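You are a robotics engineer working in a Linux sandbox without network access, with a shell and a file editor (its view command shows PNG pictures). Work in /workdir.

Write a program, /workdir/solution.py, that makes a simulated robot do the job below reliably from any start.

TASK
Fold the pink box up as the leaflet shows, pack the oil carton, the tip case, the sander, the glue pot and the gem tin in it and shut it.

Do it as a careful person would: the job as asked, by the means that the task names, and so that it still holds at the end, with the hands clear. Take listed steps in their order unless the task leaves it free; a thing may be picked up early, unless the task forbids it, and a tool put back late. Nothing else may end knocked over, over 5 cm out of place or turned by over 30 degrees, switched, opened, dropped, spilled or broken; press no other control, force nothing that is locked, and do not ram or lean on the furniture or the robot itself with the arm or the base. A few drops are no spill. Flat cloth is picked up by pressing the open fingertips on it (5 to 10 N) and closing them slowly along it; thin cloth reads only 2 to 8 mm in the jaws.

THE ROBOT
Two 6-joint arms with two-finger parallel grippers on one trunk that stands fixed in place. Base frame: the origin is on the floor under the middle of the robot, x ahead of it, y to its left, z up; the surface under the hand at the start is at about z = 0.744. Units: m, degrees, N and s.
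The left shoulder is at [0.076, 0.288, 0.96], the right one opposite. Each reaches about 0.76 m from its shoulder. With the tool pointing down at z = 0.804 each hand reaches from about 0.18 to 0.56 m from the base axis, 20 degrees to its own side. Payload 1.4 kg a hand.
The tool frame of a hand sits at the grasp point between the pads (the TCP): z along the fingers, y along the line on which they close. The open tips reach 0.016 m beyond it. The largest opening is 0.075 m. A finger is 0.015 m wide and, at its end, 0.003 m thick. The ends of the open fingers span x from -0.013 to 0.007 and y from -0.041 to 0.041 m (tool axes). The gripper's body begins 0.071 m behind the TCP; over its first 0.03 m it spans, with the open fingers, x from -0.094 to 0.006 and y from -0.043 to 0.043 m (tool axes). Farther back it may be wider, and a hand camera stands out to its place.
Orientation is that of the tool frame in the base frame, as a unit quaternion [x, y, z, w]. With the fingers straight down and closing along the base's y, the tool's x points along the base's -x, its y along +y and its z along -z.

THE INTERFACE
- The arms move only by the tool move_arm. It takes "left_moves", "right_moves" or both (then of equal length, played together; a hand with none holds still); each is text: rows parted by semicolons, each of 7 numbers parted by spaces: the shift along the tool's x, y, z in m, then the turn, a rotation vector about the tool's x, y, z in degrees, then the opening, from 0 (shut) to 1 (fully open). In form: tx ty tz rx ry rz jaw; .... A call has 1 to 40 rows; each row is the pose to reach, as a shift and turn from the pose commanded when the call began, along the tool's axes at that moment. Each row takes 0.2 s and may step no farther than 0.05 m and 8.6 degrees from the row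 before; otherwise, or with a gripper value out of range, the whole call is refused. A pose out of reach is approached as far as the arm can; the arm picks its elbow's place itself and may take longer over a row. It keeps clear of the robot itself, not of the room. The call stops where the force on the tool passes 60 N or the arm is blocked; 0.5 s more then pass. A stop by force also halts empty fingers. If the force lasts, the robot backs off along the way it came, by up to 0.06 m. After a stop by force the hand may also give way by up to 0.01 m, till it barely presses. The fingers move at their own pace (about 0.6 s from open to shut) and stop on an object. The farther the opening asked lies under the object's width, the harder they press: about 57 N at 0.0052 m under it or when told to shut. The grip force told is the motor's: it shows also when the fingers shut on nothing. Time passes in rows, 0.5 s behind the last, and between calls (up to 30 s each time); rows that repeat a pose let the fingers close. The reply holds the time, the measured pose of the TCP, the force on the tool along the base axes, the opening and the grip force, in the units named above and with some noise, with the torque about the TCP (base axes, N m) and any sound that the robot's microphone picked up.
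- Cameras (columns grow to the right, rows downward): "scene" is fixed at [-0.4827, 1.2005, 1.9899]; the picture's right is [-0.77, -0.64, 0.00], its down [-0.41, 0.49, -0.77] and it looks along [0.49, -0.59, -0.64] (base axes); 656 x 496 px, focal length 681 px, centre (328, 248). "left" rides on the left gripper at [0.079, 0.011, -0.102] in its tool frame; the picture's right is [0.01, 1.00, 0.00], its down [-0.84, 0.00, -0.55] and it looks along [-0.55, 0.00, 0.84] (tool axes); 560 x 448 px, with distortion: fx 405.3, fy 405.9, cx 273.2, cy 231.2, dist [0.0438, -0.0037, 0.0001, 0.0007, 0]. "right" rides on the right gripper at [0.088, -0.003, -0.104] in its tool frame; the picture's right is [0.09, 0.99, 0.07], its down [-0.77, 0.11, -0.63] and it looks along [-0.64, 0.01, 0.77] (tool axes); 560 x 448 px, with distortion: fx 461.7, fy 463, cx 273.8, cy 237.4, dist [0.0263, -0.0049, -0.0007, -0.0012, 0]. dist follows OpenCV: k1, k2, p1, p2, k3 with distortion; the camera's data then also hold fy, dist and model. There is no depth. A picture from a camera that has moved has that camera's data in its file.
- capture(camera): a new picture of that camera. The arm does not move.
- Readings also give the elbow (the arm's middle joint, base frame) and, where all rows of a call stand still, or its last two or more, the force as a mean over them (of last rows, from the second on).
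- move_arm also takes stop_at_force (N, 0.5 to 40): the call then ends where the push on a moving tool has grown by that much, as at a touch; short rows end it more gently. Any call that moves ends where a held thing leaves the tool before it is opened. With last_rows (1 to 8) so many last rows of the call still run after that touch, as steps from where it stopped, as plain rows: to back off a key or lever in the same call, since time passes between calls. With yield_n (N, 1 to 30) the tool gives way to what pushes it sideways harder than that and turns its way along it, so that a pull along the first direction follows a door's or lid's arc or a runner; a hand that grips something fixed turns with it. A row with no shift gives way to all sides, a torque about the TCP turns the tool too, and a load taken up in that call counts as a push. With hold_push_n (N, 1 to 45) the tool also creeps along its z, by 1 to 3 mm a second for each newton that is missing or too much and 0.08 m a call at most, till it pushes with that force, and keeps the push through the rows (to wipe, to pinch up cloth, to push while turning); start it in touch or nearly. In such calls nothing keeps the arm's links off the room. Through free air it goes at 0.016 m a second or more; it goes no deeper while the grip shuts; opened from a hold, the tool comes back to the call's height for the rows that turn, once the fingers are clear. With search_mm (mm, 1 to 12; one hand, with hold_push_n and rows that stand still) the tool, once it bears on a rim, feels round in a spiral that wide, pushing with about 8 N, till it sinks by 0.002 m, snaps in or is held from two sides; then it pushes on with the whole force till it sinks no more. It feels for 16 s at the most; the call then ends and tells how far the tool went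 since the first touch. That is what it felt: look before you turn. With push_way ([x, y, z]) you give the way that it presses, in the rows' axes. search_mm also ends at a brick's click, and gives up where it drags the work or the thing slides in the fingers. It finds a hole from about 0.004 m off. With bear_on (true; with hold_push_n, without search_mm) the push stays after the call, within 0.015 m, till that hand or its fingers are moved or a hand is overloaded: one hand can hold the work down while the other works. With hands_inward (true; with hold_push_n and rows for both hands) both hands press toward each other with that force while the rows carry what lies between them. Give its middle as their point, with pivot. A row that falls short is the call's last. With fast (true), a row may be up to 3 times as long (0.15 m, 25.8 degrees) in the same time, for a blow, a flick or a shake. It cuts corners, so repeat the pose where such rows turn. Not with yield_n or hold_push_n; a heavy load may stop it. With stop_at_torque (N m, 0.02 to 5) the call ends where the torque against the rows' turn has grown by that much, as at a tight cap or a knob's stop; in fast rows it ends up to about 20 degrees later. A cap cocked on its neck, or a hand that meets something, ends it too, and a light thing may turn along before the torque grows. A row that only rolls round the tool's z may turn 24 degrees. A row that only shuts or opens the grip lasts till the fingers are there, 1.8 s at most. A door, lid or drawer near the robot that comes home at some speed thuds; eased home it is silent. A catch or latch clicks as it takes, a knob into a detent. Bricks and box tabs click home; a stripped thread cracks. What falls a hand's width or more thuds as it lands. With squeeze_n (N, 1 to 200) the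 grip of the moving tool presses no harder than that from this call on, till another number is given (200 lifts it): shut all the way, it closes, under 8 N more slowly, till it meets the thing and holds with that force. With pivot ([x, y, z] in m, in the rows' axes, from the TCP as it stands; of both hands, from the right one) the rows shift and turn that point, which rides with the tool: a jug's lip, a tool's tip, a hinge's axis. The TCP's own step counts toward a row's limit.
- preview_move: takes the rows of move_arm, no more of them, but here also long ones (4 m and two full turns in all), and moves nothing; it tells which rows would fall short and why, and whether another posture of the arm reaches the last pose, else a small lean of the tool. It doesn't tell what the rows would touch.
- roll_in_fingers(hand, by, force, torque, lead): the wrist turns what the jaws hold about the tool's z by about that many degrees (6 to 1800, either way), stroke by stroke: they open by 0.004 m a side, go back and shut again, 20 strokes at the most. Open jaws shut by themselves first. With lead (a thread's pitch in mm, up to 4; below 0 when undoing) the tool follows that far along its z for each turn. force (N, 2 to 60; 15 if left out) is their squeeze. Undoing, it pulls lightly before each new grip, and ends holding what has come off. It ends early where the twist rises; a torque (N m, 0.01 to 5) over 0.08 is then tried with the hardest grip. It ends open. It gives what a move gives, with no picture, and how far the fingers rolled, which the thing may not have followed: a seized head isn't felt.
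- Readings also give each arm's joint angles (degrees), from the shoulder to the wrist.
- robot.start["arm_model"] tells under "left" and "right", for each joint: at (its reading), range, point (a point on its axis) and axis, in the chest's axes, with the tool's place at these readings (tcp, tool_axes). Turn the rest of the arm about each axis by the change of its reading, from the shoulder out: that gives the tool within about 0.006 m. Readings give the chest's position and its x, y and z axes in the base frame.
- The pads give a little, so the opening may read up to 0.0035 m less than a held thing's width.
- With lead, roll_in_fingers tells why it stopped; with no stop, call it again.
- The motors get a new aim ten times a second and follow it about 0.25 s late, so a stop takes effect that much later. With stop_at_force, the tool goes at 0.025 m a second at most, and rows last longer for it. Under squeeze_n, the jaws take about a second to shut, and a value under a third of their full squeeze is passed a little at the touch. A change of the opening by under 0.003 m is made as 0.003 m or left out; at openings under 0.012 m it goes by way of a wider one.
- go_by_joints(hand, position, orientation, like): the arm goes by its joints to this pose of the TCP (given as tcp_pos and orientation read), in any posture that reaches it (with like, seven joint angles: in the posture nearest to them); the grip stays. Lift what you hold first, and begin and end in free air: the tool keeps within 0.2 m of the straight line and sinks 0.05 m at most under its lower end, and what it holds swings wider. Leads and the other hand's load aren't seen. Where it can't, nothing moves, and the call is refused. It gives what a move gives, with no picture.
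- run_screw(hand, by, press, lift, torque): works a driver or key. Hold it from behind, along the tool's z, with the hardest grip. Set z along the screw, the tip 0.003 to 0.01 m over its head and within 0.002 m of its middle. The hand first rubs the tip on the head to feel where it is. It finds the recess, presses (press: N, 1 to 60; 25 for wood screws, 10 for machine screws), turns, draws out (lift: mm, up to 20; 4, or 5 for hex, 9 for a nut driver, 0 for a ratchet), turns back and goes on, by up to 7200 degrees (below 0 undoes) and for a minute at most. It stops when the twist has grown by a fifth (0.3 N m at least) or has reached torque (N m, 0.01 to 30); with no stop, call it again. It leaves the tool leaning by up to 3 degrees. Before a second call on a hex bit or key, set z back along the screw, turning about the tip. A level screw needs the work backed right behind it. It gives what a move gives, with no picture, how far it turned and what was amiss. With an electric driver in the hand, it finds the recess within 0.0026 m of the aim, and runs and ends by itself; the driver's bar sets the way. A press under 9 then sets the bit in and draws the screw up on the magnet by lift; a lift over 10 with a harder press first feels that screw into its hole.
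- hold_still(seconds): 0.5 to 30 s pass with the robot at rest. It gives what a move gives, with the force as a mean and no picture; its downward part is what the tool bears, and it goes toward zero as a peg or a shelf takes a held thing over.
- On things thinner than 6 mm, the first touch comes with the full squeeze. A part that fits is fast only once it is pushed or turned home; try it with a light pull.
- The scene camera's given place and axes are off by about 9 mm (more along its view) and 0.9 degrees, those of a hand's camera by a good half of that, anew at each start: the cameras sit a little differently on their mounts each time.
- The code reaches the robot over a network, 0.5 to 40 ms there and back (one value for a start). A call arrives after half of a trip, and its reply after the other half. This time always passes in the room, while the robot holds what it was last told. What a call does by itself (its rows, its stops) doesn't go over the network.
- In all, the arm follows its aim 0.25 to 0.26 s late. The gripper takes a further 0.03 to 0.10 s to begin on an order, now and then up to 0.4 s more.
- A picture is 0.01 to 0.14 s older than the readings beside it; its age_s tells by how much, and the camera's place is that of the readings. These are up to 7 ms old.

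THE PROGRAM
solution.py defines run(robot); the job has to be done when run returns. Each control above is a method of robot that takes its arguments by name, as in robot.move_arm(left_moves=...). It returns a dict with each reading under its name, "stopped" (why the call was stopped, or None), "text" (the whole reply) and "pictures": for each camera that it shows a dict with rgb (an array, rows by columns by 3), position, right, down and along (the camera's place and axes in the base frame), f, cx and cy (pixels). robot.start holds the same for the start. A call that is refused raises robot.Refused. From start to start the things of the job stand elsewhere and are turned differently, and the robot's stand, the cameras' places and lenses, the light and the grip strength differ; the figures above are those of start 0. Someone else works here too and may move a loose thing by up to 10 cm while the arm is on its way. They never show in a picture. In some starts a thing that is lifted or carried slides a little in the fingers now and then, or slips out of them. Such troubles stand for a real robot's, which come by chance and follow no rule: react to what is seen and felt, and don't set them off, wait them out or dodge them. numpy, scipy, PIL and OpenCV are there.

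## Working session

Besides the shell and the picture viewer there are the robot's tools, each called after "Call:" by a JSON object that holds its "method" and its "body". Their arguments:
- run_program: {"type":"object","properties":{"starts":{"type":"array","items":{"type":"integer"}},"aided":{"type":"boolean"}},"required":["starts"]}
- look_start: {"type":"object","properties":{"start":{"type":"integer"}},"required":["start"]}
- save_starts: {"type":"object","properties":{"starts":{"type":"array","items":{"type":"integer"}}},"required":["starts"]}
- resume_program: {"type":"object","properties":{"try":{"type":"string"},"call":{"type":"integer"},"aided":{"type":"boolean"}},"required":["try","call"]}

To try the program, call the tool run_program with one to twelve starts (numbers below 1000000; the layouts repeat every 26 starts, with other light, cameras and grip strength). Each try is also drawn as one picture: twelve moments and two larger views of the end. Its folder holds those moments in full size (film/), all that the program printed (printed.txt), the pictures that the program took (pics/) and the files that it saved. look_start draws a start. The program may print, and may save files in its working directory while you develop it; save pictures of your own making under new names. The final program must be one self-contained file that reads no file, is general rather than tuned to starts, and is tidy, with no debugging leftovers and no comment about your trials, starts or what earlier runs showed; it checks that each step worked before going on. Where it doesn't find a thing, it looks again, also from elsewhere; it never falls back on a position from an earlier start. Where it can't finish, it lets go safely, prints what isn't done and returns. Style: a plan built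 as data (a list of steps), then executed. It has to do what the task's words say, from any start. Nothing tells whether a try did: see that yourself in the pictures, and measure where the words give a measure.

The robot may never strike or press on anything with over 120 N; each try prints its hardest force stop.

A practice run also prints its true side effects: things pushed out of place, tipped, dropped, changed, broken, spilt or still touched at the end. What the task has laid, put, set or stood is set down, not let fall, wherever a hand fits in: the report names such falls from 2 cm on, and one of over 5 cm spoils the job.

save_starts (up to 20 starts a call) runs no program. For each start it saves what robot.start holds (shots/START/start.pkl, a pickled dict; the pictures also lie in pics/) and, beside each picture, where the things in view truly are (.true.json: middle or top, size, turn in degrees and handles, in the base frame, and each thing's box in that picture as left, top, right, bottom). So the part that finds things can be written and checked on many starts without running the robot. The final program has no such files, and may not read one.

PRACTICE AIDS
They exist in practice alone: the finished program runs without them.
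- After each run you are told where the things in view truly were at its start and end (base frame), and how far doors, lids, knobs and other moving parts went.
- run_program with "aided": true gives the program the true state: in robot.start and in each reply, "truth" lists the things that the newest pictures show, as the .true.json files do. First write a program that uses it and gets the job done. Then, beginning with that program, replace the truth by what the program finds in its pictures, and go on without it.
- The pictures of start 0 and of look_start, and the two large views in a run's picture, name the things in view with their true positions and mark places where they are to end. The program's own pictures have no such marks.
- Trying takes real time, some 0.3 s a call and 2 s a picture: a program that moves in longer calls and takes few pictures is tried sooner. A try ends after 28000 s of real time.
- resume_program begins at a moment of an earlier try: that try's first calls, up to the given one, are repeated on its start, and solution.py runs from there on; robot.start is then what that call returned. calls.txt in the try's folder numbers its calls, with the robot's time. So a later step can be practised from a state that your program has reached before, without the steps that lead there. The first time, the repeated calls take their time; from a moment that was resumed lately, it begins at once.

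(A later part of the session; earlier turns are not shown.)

```bash
cd /workdir && ls && wc -l src/*.py dev/*.py
```

```text
__pycache__
dev
pics
runs
shots
solution.py
src
start0
tmp
   50 src/a_head.py
  104 src/b_arm.py
  146 src/c_rig.py
   90 src/d_box.py
  113 src/e_plan.py
  136 dev/L0.py
   21 dev/O.py
    9 dev/S.py
   21 dev/cam0.py
   27 dev/e1.py
   20 dev/e10.py
   17 dev/e11.py
   14 dev/e12.py
   11 dev/e13.py
   18 dev/e14.py
    6 dev/e15.py
    4 dev/e16.py
    3 dev/e17.py
   22 dev/e2.py
   31 dev/e3.py
   30 dev/e4.py
   31 dev/e5.py
   28 dev/e6.py
   28 dev/e7.py
   24 dev/e8.py
   16 dev/e9.py
   43 dev/fit0.py
   28 dev/kin.py
   44 dev/lib0.py
   17 dev/mont.py
    5 dev/tail.py
   41 dev/x0.py
   54 dev/x1.py
  162 dev/x2.py
 1414 total
```

```bash
cd /workdir && cat src/a_head.py src/b_arm.py src/c_rig.py
```

```text
"""Fold the pink mailer box as its leaflet shows, pack the five goods and shut the lid."""
from dataclasses import dataclass, field, replace

import cv2
import numpy as np
from scipy.ndimage import map_coordinates
from scipy.optimize import least_squares
from scipy.spatial.transform import Rotation

HANDS = ("left", "right")
OTHER = {"left": "right", "right": "left"}
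SIGN = {"left": 1, "right": -1}
X, Y, Z = np.eye(3)
DOWN = np.diag([-1.0, 1.0, -1.0])
TIP = np.array([-0.003, 0.0, 0.016])  # middle of the fingertips, tool axes
OPENING = 0.075


class Failed(Exception):
    """A step could not be brought to its end."""


def rot(axis, degrees):
    """Rotation matrix about a unit axis; an array of angles gives a stack of them."""
    a = np.radians(np.asarray(degrees, float))[..., None, None]
    k = np.cross(np.eye(3), axis)
    return np.eye(3) + np.sin(a) * k + (1 - np.cos(a)) * (k @ k)


def rotvec(matrix):
    return Rotation.from_matrix(matrix).as_rotvec()


def unrotvec(vector):
    return Rotation.from_rotvec(vector).as_matrix()


def wrap(degrees, period=360):
    return (degrees + period / 2) % period - period / 2


def heading(vector):
    return np.degrees(np.arctan2(vector[1], vector[0]))


def attitude(azimuth, tilt, roll=0):
    """Tool axes with the fingers tilted from straight down toward an azimuth, then rolled."""
    return rot(Z, azimuth) @ rot(Y, -np.asarray(tilt)) @ rot(Z, roll) @ DOWN


class Arm:
    """Kinematics and joint springs of one arm."""

    JOINTS = [0, 1, 3, 4, 5, 6]
    SQUARE = np.array([0.0, 0.0, 90.0, 0.0, 90.0, 0.0])  # upper arm upright, the rest level
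    STIFFNESS = np.array([80.0, 80.0, 80.0, 10.0, 10.0, 10.0])  # N m / rad

    # Balls (mm) that fill a finger (tool x, z, radius), the gripper (tool x, y, z, radius)
    # and the arm (link, ahead of and above the wrist in the square posture, radius).
    FINGER = np.array([(2, 13, 3), (-7, 13, 3), (2, 0, 4), (-16, 0, 4), (0, -14, 6), (-26, -14, 6),
                       (-2, -29, 8), (-20, -29, 8), (-38, -29, 8), (-5, -44, 11), (-30, -44, 11),
                       (-58, -46, 11), (-82, -56, 11)]) / 1000
    GRIPPER = np.array([(x, y, -66, 18) for x in (-8, -42, -76) for y in (-28, 28)]
                       + [(-44, 0, z, 31) for z in (-95, -130, -165)]
                       + [(20, 0, -110, 10), (50, 0, -110, 10), (90, 0, -113, 22)]) / 1000
    LINKS = [(3, 74, 55, 38), (3, 30, 40, 28), (2, 0, 0, 40), (2, -60, 0, 32), (2, -110, 0, 32),
             (2, -160, 0, 32), (2, -210, -10, 40), (2, -245, -60, 60)]
    RADII = np.r_[FINGER[:, 2], FINGER[:, 2], GRIPPER[:, 3], np.array(LINKS)[:, 3] / 1000]
    FINGERS = 2 * len(FINGER)

    def __init__(self, start, hand):
        model = start["arm_model"][hand]
        chest, origin = np.array(start["chest axes"]), np.array(start["chest position"])
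        self.zero = np.array(model["at"])[self.JOINTS]
        self.limits = np.array(model["range"])[self.JOINTS]
        self.points = np.array(model["point"])[self.JOINTS] @ chest + origin
        axes = np.array(model["axis"])[self.JOINTS] @ chest
        self.axes = axes / np.linalg.norm(axes, axis=1)[:, None]
        self.tcp = np.array(model["tcp"]) @ chest + origin
        self.tool = unrotvec(rotvec((np.array(model["tool_axes"]) @ chest).T))
        links, shifts = self.links(self.SQUARE)
        self.tcp, self.tool = self.forward(self.SQUARE)
        self.points = np.einsum("kij,kj->ki", links, self.points) + shifts
        self.axes = np.round(np.einsum("kij,kj->ki", links, self.axes))
        self.zero = self.SQUARE

    def links(self, q):
        """Turn and shift of each link from where it is in the square posture."""
        turn, shift, turns, shifts = np.eye(3), np.zeros(3), [], []
        for k, (point, axis) in enumerate(zip(self.points, self.axes)):
            after = turn @ rot(axis, q[..., k] - self.zero[k])
            turn, shift = after, shift + (turn - after) @ point
            turns.append(turn)
            shifts.append(shift)
        return np.stack(turns, -3), np.stack(shifts, -2)

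    def forward(self, q):
        turns, shifts = self.links(q)
        return turns[..., 5, :, :] @ self.tcp + shifts[..., 5, :], turns[..., 5, :, :] @ self.tool

    def inverse(self, tcp, axes):
        """Joint angles for a pose, and the room (degrees) left to the joints' ends."""
        base, shoulder, elbow, wrist, knuckle, flange = self.points
        centre = np.array([knuckle[0], flange[1], flange[2]])
        hand = axes @ self.tool.T
        w = tcp + hand @ (centre - self.tcp) - base
        yaw = np.degrees(np.arctan2(w[..., 1], w[..., 0]))
        hand = rot(Z, -yaw) @ hand
        pitch = np.arctan2(-hand[..., 2, 0], hand[..., 0, 0])
        swing = np.degrees(np.arcsin(np.clip(hand[..., 1, 0], -1, 1)))
        rest = rot(Z, -swing) @ rot(Y, -np.degrees(pitch)) @ hand
        roll = np.degrees(np.arctan2(rest[..., 2, 1], rest[..., 1, 1]))
        fore, last = elbow - wrist, centre[0] - wrist[0]
        a, b = elbow[2] - shoulder[2], np.hypot(fore[0], fore[2])
        out = np.hypot(w[..., 0], w[..., 1]) - last * np.cos(pitch) - (shoulder - base)[0]
        up = w[..., 2] + last * np.sin(pitch) - (shoulder - base)[2]
        cosine = (out ** 2 + up ** 2 - a * a - b * b) / (2 * a * b)
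        bend = np.arccos(np.clip(cosine, -1, 1))
        q1 = np.degrees(np.arctan2(out, up) - np.arctan2(b * np.sin(bend), a + b * np.cos(bend)))
        q2 = np.degrees(bend + np.arctan2(-fore[2], -fore[0]))
        q = np.stack([yaw * self.axes[0, 2], q1, q2, np.degrees(pitch) - q1 - q2 + 90,
                      90 + swing * self.axes[4, 2], roll * self.axes[5, 0]], -1)
        room = np.minimum(q - self.limits[:, 0], self.limits[:, 1] - q).min(-1)
        return q, np.minimum(room, np.degrees(bend) - 15 - 100 * np.maximum(cosine - 1, 0))

    def jacobian(self, q, point):
        """How a point of the hand moves with each joint (m / rad), one row for each joint."""
        turns, shifts = self.links(q)
        axes = np.einsum("...kij,kj->...ki", turns, self.axes)
        points = np.einsum("...kij,kj->...ki", turns, self.points) + shifts
        return np.cross(axes, point[..., None, :] - points)

    def strain(self, q, point, force):
        """How far (degrees) the joints' aims must lead for the point to push with this force."""
        torque = np.einsum("...ki,...i->...k", self.jacobian(q, point), force)
        return np.degrees(torque / self.STIFFNESS)



    def led(self, aim):
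        """Joint angles to command for an aim."""
        q = self.inverse(*aim.pose)[0]
        return np.clip(q + self.strain(q, aim.at, aim.force), self.limits[:, 0] + 0.5, self.limits[:, 1] - 0.5)

    def balls(self, q, jaw):
        """Middles of the balls that fill fingers, gripper and forearm."""
        turns, shifts = self.links(q)
        x, z, radius = self.FINGER.T
        hand = np.vstack([np.c_[x, side * (jaw * OPENING / 2 + radius - 0.001), z] for side in (1, -1)]
                         + [self.GRIPPER[:, :3]]) @ self.tool.T + self.tcp
        parts = [(5, hand)] + [(k, self.points[3] + np.array([[ahead, 0, above]]) / 1000)
                               for k, ahead, above, _ in self.LINKS]
        return np.concatenate([points @ np.swapaxes(turns[..., k, :, :], -1, -2) + shifts[..., k, None, :]
                               for k, points in parts], -2)
@dataclass
class Aim:
    """Where a point of the tool is to be, and the force with which it is to push there.

    While a move is being chosen, places and axes are stacks: one entry for each candidate."""

    at: np.ndarray
    axes: np.ndarray
    jaw: float = 0.0
    force: np.ndarray = field(default_factory=lambda: np.zeros(3))
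    point: np.ndarray = field(default_factory=TIP.copy)

    def about(self, point):
        return replace(self, at=self.at + self.axes @ (point - self.point), point=point)

    def shifted(self, by):
        return replace(self, at=self.at + by, force=np.zeros(3))

    def pick(self, index):
        return replace(self, at=self.at[index] if self.at.ndim > 1 else self.at, axes=self.axes[index])

    @property
    def pose(self):
        return self.at - self.axes @ self.point, self.axes


class Rig:
    """Both arms, commanded by aims in the base frame."""

    FRICTION = np.array([0.1, 0.5, 0.25, 0.3, 0.2, 0.3])  # degrees by which a joint trails

    def __init__(self, robot):
        self.robot, self.reply = robot, robot.start
        self.arm = {h: Arm(robot.start, h) for h in HANDS}
        self.offset = {h: np.zeros(6) for h in HANDS}  # true joint angles less their readings
        self.sent = {h: self.reading(h) for h in HANDS}
        self.lead = {h: np.zeros(6) for h in HANDS}
        self.aim = {h: Aim(self.where(h), self.axes(h), 1.0) for h in HANDS}
        self.heard = ""

    def reading(self, hand):
        return (np.array(self.reply[hand + "_tcp_pos"]),
                Rotation.from_quat(self.reply[hand + "_orientation"]).as_matrix())

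    def joints(self, hand):
        return self.arm[hand].inverse(*self.reading(hand))[0]

    def axes(self, hand):
        return self.arm[hand].forward(self.joints(hand) + self.offset[hand])[1]

    def where(self, hand, point=TIP):
        tcp, axes = self.arm[hand].forward(self.joints(hand) + self.offset[hand])
        return tcp + axes @ point

    def gap(self, hand):
        return self.reply[hand + "_gripper_width"]

    def course(self, hand, first, last, rows):
        """Poses to command on the straight way between two aims."""
        arm, first = self.arm[hand], first.about(last.point)
        s = np.linspace(0, 1, rows + 1)[:, None]
        at = first.at + s * (last.at - first.at)
        axes = first.axes @ unrotvec(s * rotvec(first.axes.T @ last.axes))
        q = arm.inverse(at - axes @ last.point, axes)[0]
        return self.command(hand, q, arm.strain(q, at, first.force + s * (last.force - first.force)),
                            first.jaw + s[:, 0] * (last.jaw - first.jaw))

    def command(self, hand, q, strain, jaws):
        """Poses to command so that the joints, soft and with friction, pass through these angles."""
        arm, steps, q = self.arm[hand], np.diff(q, axis=0), (q + strain)[1:]
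        for k, step in enumerate(steps):
            self.lead[hand] = np.clip(self.lead[hand] + 2 * step, -self.FRICTION, self.FRICTION)
            q[k] += self.lead[hand] - self.offset[hand]
        q = np.clip(q, arm.limits[:, 0] + 0.5, arm.limits[:, 1] - 0.5)
        return list(zip(*arm.forward(q), jaws[1:]))

    def travel(self, route, aims):
        """Take the arms through rows of joint angles (left, then right) to these aims."""
        poses = {h: self.command(h, route[:, HANDS.index(h)], 0, [a.jaw] * len(route)) for h, a in aims.items()}
        self.aim.update(aims)
        return self.send(poses)

    def move(self, aims, speed=0.2, rows=1, **options):
        """Take each hand through its aim or list of aims; false if a row fell short."""
        ways = {h: a if isinstance(a, list) else [a] for h, a in aims.items()}
        poses = {h: [] for h in ways}
        for k in range(max(map(len, ways.values()))):
            ends = {h: way[min(k, len(way) - 1)] for h, way in ways.items()}
            need = [rows]
            for h, end in ends.items():
                now = self.aim[h].about(end.point)
                need += [np.linalg.norm(end.at - now.at) / (0.2 * speed),
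                         np.degrees(np.linalg.norm(rotvec(now.axes.T @ end.axes))) / 7.5,
                         np.linalg.norm(end.force - now.force) / 5]
            for h, end in ends.items():
                poses[h] += self.course(h, self.aim[h], end, int(np.ceil(max(need))))
                self.aim[h] = end
        return self.send(poses, **options)

    def spell(self, hand, poses):
        """Rows of text for poses; the rotation vectors run on smoothly beyond half a turn."""
        (origin, axes), last, rows = self.sent[hand], np.zeros(3), []
        for place, turned, jaw in poses:
            turn = np.degrees(rotvec(axes.T @ turned))
            last = min(turn, turn - 360 * turn / max(np.linalg.norm(turn), 1e-9), key=lambda t: np.linalg.norm(t - last))
            rows.append(" ".join(f"{v:.5f}" for v in (*(place - origin) @ axes, *last, jaw)))
        return "; ".join(rows)

    def allows(self, route, ways):
        """Whether the robot's own check lets the arms take this route and then these ways."""
        moves = {}
        for h, way in ways.items():
            q = [*route[np.linspace(0, len(route) - 1, 7).astype(int)[1:], HANDS.index(h)],
                 *(self.arm[h].led(aim) for aim in way[:34])]
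            moves[h + "_moves"] = self.spell(h, [(*self.arm[h].forward(row), way[0].jaw) for row in q])
        try:
            return "fall short" not in self.robot.preview_move(**moves)["text"]
        except self.robot.Refused:
            return False

    def send(self, poses, **options):
        """Play commanded poses, split so that no row and no call is too long."""
        rows, before = [], {h: self.sent[h] for h in poses}
        for row in zip(*poses.values()):
            row = dict(zip(poses, row))
            steps = {h: (p - before[h][0], rotvec(before[h][1].T @ r)) for h, (p, r, _) in row.items()}
            parts = 1 + int(max(max(np.linalg.norm(d) / 0.049, np.degrees(np.linalg.norm(t)) / 8.4)
                                for d, t in steps.values()))
            for s in np.arange(1, parts + 1) / parts:
                rows.append({h: (before[h][0] + s * d, before[h][1] @ unrotvec(s * t), row[h][2])
                             for h, (d, t) in steps.items()})
            before = row
        for k in range(0, len(rows), 40):
            moves = {h + "_moves": self.spell(h, [row[h] for row in rows[k:k + 40]]) for h in poses}
            self.sent.update({h: pose[:2] for h, pose in rows[k:k + 40][-1].items()})
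            self.reply = self.robot.move_arm(**moves, **options)
            self.heard += self.reply["text"]
            lost = [h for h in HANDS if self.reply["stopped"] or h + " hand out of reach" in self.reply["text"]]
            for h in lost:
                self.sent[h] = self.reading(h)
                self.aim[h] = Aim(self.where(h), self.axes(h), self.aim[h].jaw)
            if lost:
                return False
        return True
```

```bash
cd /workdir && cat src/d_box.py src/e_plan.py
```

```text
def mirrored(outline):
    return [(u, -v) for u, v in outline[::-1]]


def make_panels():
    """The blank's panels: parent, a point of the crease, the way out from it, and the outline.

    Flat coordinates: u toward the lid, v to the left, from the middle of the floor."""
    across = {
        "floor": (None, 0, 1, [(76.7, 96.5), (-76.5, 96.5)]),
        "front wall": ("floor", -76.5, -1, [(-76.5, 96.5), (-124.5, 96.5)]),
        "wall top": ("front wall", -124.5, -1, [(-124.5, 94.5), (-131.2, 94.5)]),
        "inner wall": ("wall top", -131.2, -1, [(-131.2, 93), (-179, 93), (-179, 70), (-182, 68),
                                                (-182, 39), (-179, 37)]),
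        "back wall": ("floor", 76.7, 1, [(125, 96.5), (76.7, 96.5)]),
        "lid": ("back wall", 125, 1, [(268, 92), (125, 92)]),
        "flap": ("lid", 268, 1, [(306, 74), (268, 84)]),
    }
    panels = {name: (parent, u * X, way * X, half + mirrored(half))
              for name, (parent, u, way, half) in across.items()}
    paired = {
        "side": ("floor", 96.5 * Y, Y, [(73.3, 96.5), (73.3, 145), (-73.3, 145), (-73.3, 96.5)]),
        "front ear": ("side", -73.3 * X, -X, [(-73.3, 98.5), (-73.3, 143), (-116, 143), (-131, 134), (-131, 98.5)]),
        "back ear": ("side", 73.3 * X, X, [(127.5, 98.5), (127.5, 134), (113, 143), (73.3, 143), (73.3, 98.5)]),
        "wing": ("lid", 92 * Y, Y, [(264, 92), (252, 129), (170, 129), (150, 119), (135, 107), (128, 92)]),
    }
    for hand, sign in SIGN.items():
        flip = np.array([1, sign, 1])
        for name, (parent, crease, way, outline) in paired.items():
            panels[f"{hand} {name}"] = (f"{hand} {parent}" if parent in paired else parent, crease * flip,
                                        way * flip, outline if sign > 0 else mirrored(outline))
    return {name: Panel(parent, crease / 1000, way, np.pad(outline, ((0, 0), (0, 1))) / 1000)
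            for name, (parent, crease, way, outline) in panels.items()}


@dataclass
class Panel:
    parent: str
    crease: np.ndarray
    way: np.ndarray
    outline: np.ndarray


PANELS = make_panels()
CARD = 0.003


@dataclass
class Block:
    """A cuboid, given by a frame and two opposite corners in it."""

    turn: np.ndarray
    shift: np.ndarray
    low: np.ndarray
    high: np.ndarray

    def distance(self, points):
        local = (points - self.shift) @ self.turn
        return np.linalg.norm(local - np.clip(local, self.low, self.high), axis=-1)


@dataclass
class Box:
    """Where the box lies (middle of its floor, heading of the lid) and how far each crease is folded."""

    origin: np.ndarray
    turn: float
    angles: dict = field(default_factory=lambda: dict.fromkeys(PANELS, 0.0))

    def folded(self, angles):
        return replace(self, angles={**self.angles, **angles})

    def frame(self, name):
        """Turn and shift that take a panel's flat coordinates to the base frame."""
        panel = PANELS[name]
        if panel.parent is None:
            return rot(Z, self.turn), self.origin
        turn, shift = self.frame(panel.parent)
        after = turn @ rot(np.cross(panel.way, Z), self.angles[name])
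        return after, shift + (turn - after) @ panel.crease

    def place(self, name, flat):
        turn, shift = self.frame(name)
        return np.asarray(flat) @ turn.T + shift

    def slab(self, name):
        outline = PANELS[name].outline
        return Block(*self.frame(name), outline.min(0) - CARD / 2 * Z, outline.max(0) + CARD / 2 * Z)


@dataclass
class Stroke:
    """Candidates for one hand's way: its aims, what each candidate costs, and the panels it may touch."""

    hand: str
    aims: list
    cost: np.ndarray
    touches: tuple = ()


def shortfall(room, wanted):
    """Penalty that is 0 with the wanted room, 1 with none, and grows fast beyond."""
    lack = np.maximum(1 - room / wanted, 0)
    return lack ** 2 + 4 * np.maximum(lack - 0.8, 0)


class Planner:
    """Chooses poses and routes that keep the arms clear of each other, the box and the room."""

    BODY = [Block(np.eye(3), np.zeros(3), np.array(low), np.array(high)) for low, high in (
        ((-0.13, -0.4, 0.86), (0.14, 0.4, 0.93)), ((-0.08, -0.08, 0), (0.08, 0.08, 1.8)),
        ((0, 0.25, 0.92), (0.17, 0.35, 1.05)), ((0, -0.35, 0.92), (0.17, -0.25, 1.05)))]
    WANTED = np.where(np.arange(len(Arm.RADII)) < Arm.FINGERS, 0.008, 0.02)

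    def __init__(self, rig):
        self.rig, self.obstacles = rig, {}
        self.random = np.random.default_rng(0)

    def clearance(self, balls, box, touches=()):
        """Free room around each ball."""
        room = balls[..., 2] - (box.origin[2] - CARD / 2)
        for name in touches:
            room = np.minimum(room, (box.slab(name) if name in PANELS else self.obstacles[name]).distance(balls))
        if touches:
            room[..., Arm.RADII < 0.009] = 1
        for block in (*self.BODY, *(b for n, b in self.obstacles.items() if n not in touches),
                      *(box.slab(name) for name in PANELS if name not in touches)):
            room = np.minimum(room, block.distance(balls))
        return room - Arm.RADII

    @staticmethod
    def gap(first, second):
        """Least room between two arms' balls."""
        big = (Arm.RADII > 0.007) | (Arm.RADII < 0.0035)
        a, b, radii = first[..., big, :], second[..., big, :], Arm.RADII[big]
        squares = (a * a).sum(-1)[..., None] + (b * b).sum(-1)[..., None, :] - 2 * a @ np.swapaxes(b, -1, -2)
        return (np.sqrt(np.abs(squares)) - radii[:, None] - radii).min((-1, -2))

    def rate(self, stroke, boxes, keep):
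        """The best candidates of a stroke: index, cost, and the balls as they stand and as commanded."""
        arm = self.rig.arm[stroke.hand]
        q, room = map(np.array, zip(*(arm.inverse(*aim.pose) for aim in stroke.aims)))
        cost = stroke.cost + shortfall(room.min(0), 10)
        best = np.argsort(cost + 0.3 * self.random.random(len(cost)))[:1200]
        cost, worst, balls = cost[best], 0, []
        for joints, aim, box in zip(q[:, best], (aim.pick(best) for aim in stroke.aims), boxes):
            led = joints + arm.strain(joints, aim.at, aim.force)
            balls.append([arm.balls(joints, aim.jaw), arm.balls(led, aim.jaw)])
            ends = np.minimum(led - arm.limits[:, 0], arm.limits[:, 1] - led).min(-1)
            body = np.min([block.distance(balls[-1][1]) - Arm.RADII for block in self.BODY], (0, 2))
            near = shortfall(self.clearance(balls[-1][0], box, stroke.touches), self.WANTED).max(-1)
            worst = np.maximum(worst, near + shortfall(ends, 4) + shortfall(body, 0.03))
        order = np.argsort(cost + worst)[:keep]
        return best[order], (cost + worst)[order], np.moveaxis(np.array(balls, np.float32), 2, 0)[order]

    def ranking(self, boxes, strokes):
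        """Costs and ways of the best candidates of one stroke, or of the best pairs for two hands."""
        index, cost, balls = self.rate(strokes[0], boxes, 12)
        ranks = [(c, [i]) for c, i in zip(cost, index)]
        if len(strokes) > 1:
            others, extra, beside = self.rate(strokes[1], boxes, 150)
            total = np.array([c + extra + shortfall(self.gap(b, beside).min(1), np.array([0.035, 0.025])).max(-1)
                              for c, b in zip(cost, balls)])
            ranks = []
            for _ in range(min(total.shape)):
                i, k = np.unravel_index(total.argmin(), total.shape)
                ranks.append((total[i, k], [index[i], others[k]]))
                total[i] = total[:, k] = np.inf
        return [(c, {s.hand: [aim.pick(i) for aim in s.aims] for s, i in zip(strokes, picks)}) for c, picks in ranks]

    def route(self, aims, box):
        """Rows of joint angles that take the hands to these aims through free air."""
        rig = self.rig
        ends = np.array([[rig.arm[h].inverse(*a.get(h, rig.aim[h]).pose)[0] for h in HANDS] for a in ({}, aims)])
        moving = np.array([[h in aims] for h in HANDS])

        def curve(bulges, count):
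            s = np.linspace(0, 1, count)[:, None, None]
            bulge = (1 - s) * bulges[:, :1] + s * bulges[:, 1:]
            return ends[0] + s * (ends[1] - ends[0]) + 4 * s * (1 - s) * bulge

        def price(bulges):
            q = curve(bulges, 26)
            balls = [rig.arm[h].balls(q[:, :, k], max(rig.aim[h].jaw, aims.get(h, rig.aim[h]).jaw))
                     for k, h in enumerate(HANDS)]
            bad = shortfall(self.gap(*balls), 0.04)
            for k, h in enumerate(HANDS):
                if h in aims:
                    low, high = rig.arm[h].limits.T
                    bad += shortfall(np.minimum(q[:, :, k] - low, high - q[:, :, k]).min(-1), 5)
                    bad += shortfall(self.clearance(balls[k], box).min(-1), 0.025)
            return np.maximum(bad - bad[:, [0, -1]].max(1, keepdims=True), 0).sum(1)

        best, spread = np.zeros((1, 2, 2, 6)), 16
        for _ in range(6 if price(best)[0] > 0.02 else 0):
            tries = best + spread * moving * self.random.normal(size=(60, 2, 2, 6)) * np.linspace(0, 1, 60)[:, None, None, None]
            best, spread = tries[[np.argmin(price(tries) + (tries ** 2).sum((1, 2, 3)) / 2e4)]], spread * 0.8
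        fine = curve(best, 200)[0]
        way = np.r_[0, np.cumsum((np.abs(np.diff(fine, axis=0)) / [6, 7, 7, 8, 8, 8]).max((1, 2)))]
        eased = (1 - np.cos(np.linspace(0, np.pi, int(way[-1] * 1.2) + 4))) / 2
        return fine[np.minimum(np.searchsorted(way, eased * way[-1]), 199)], price(best)[0]
```

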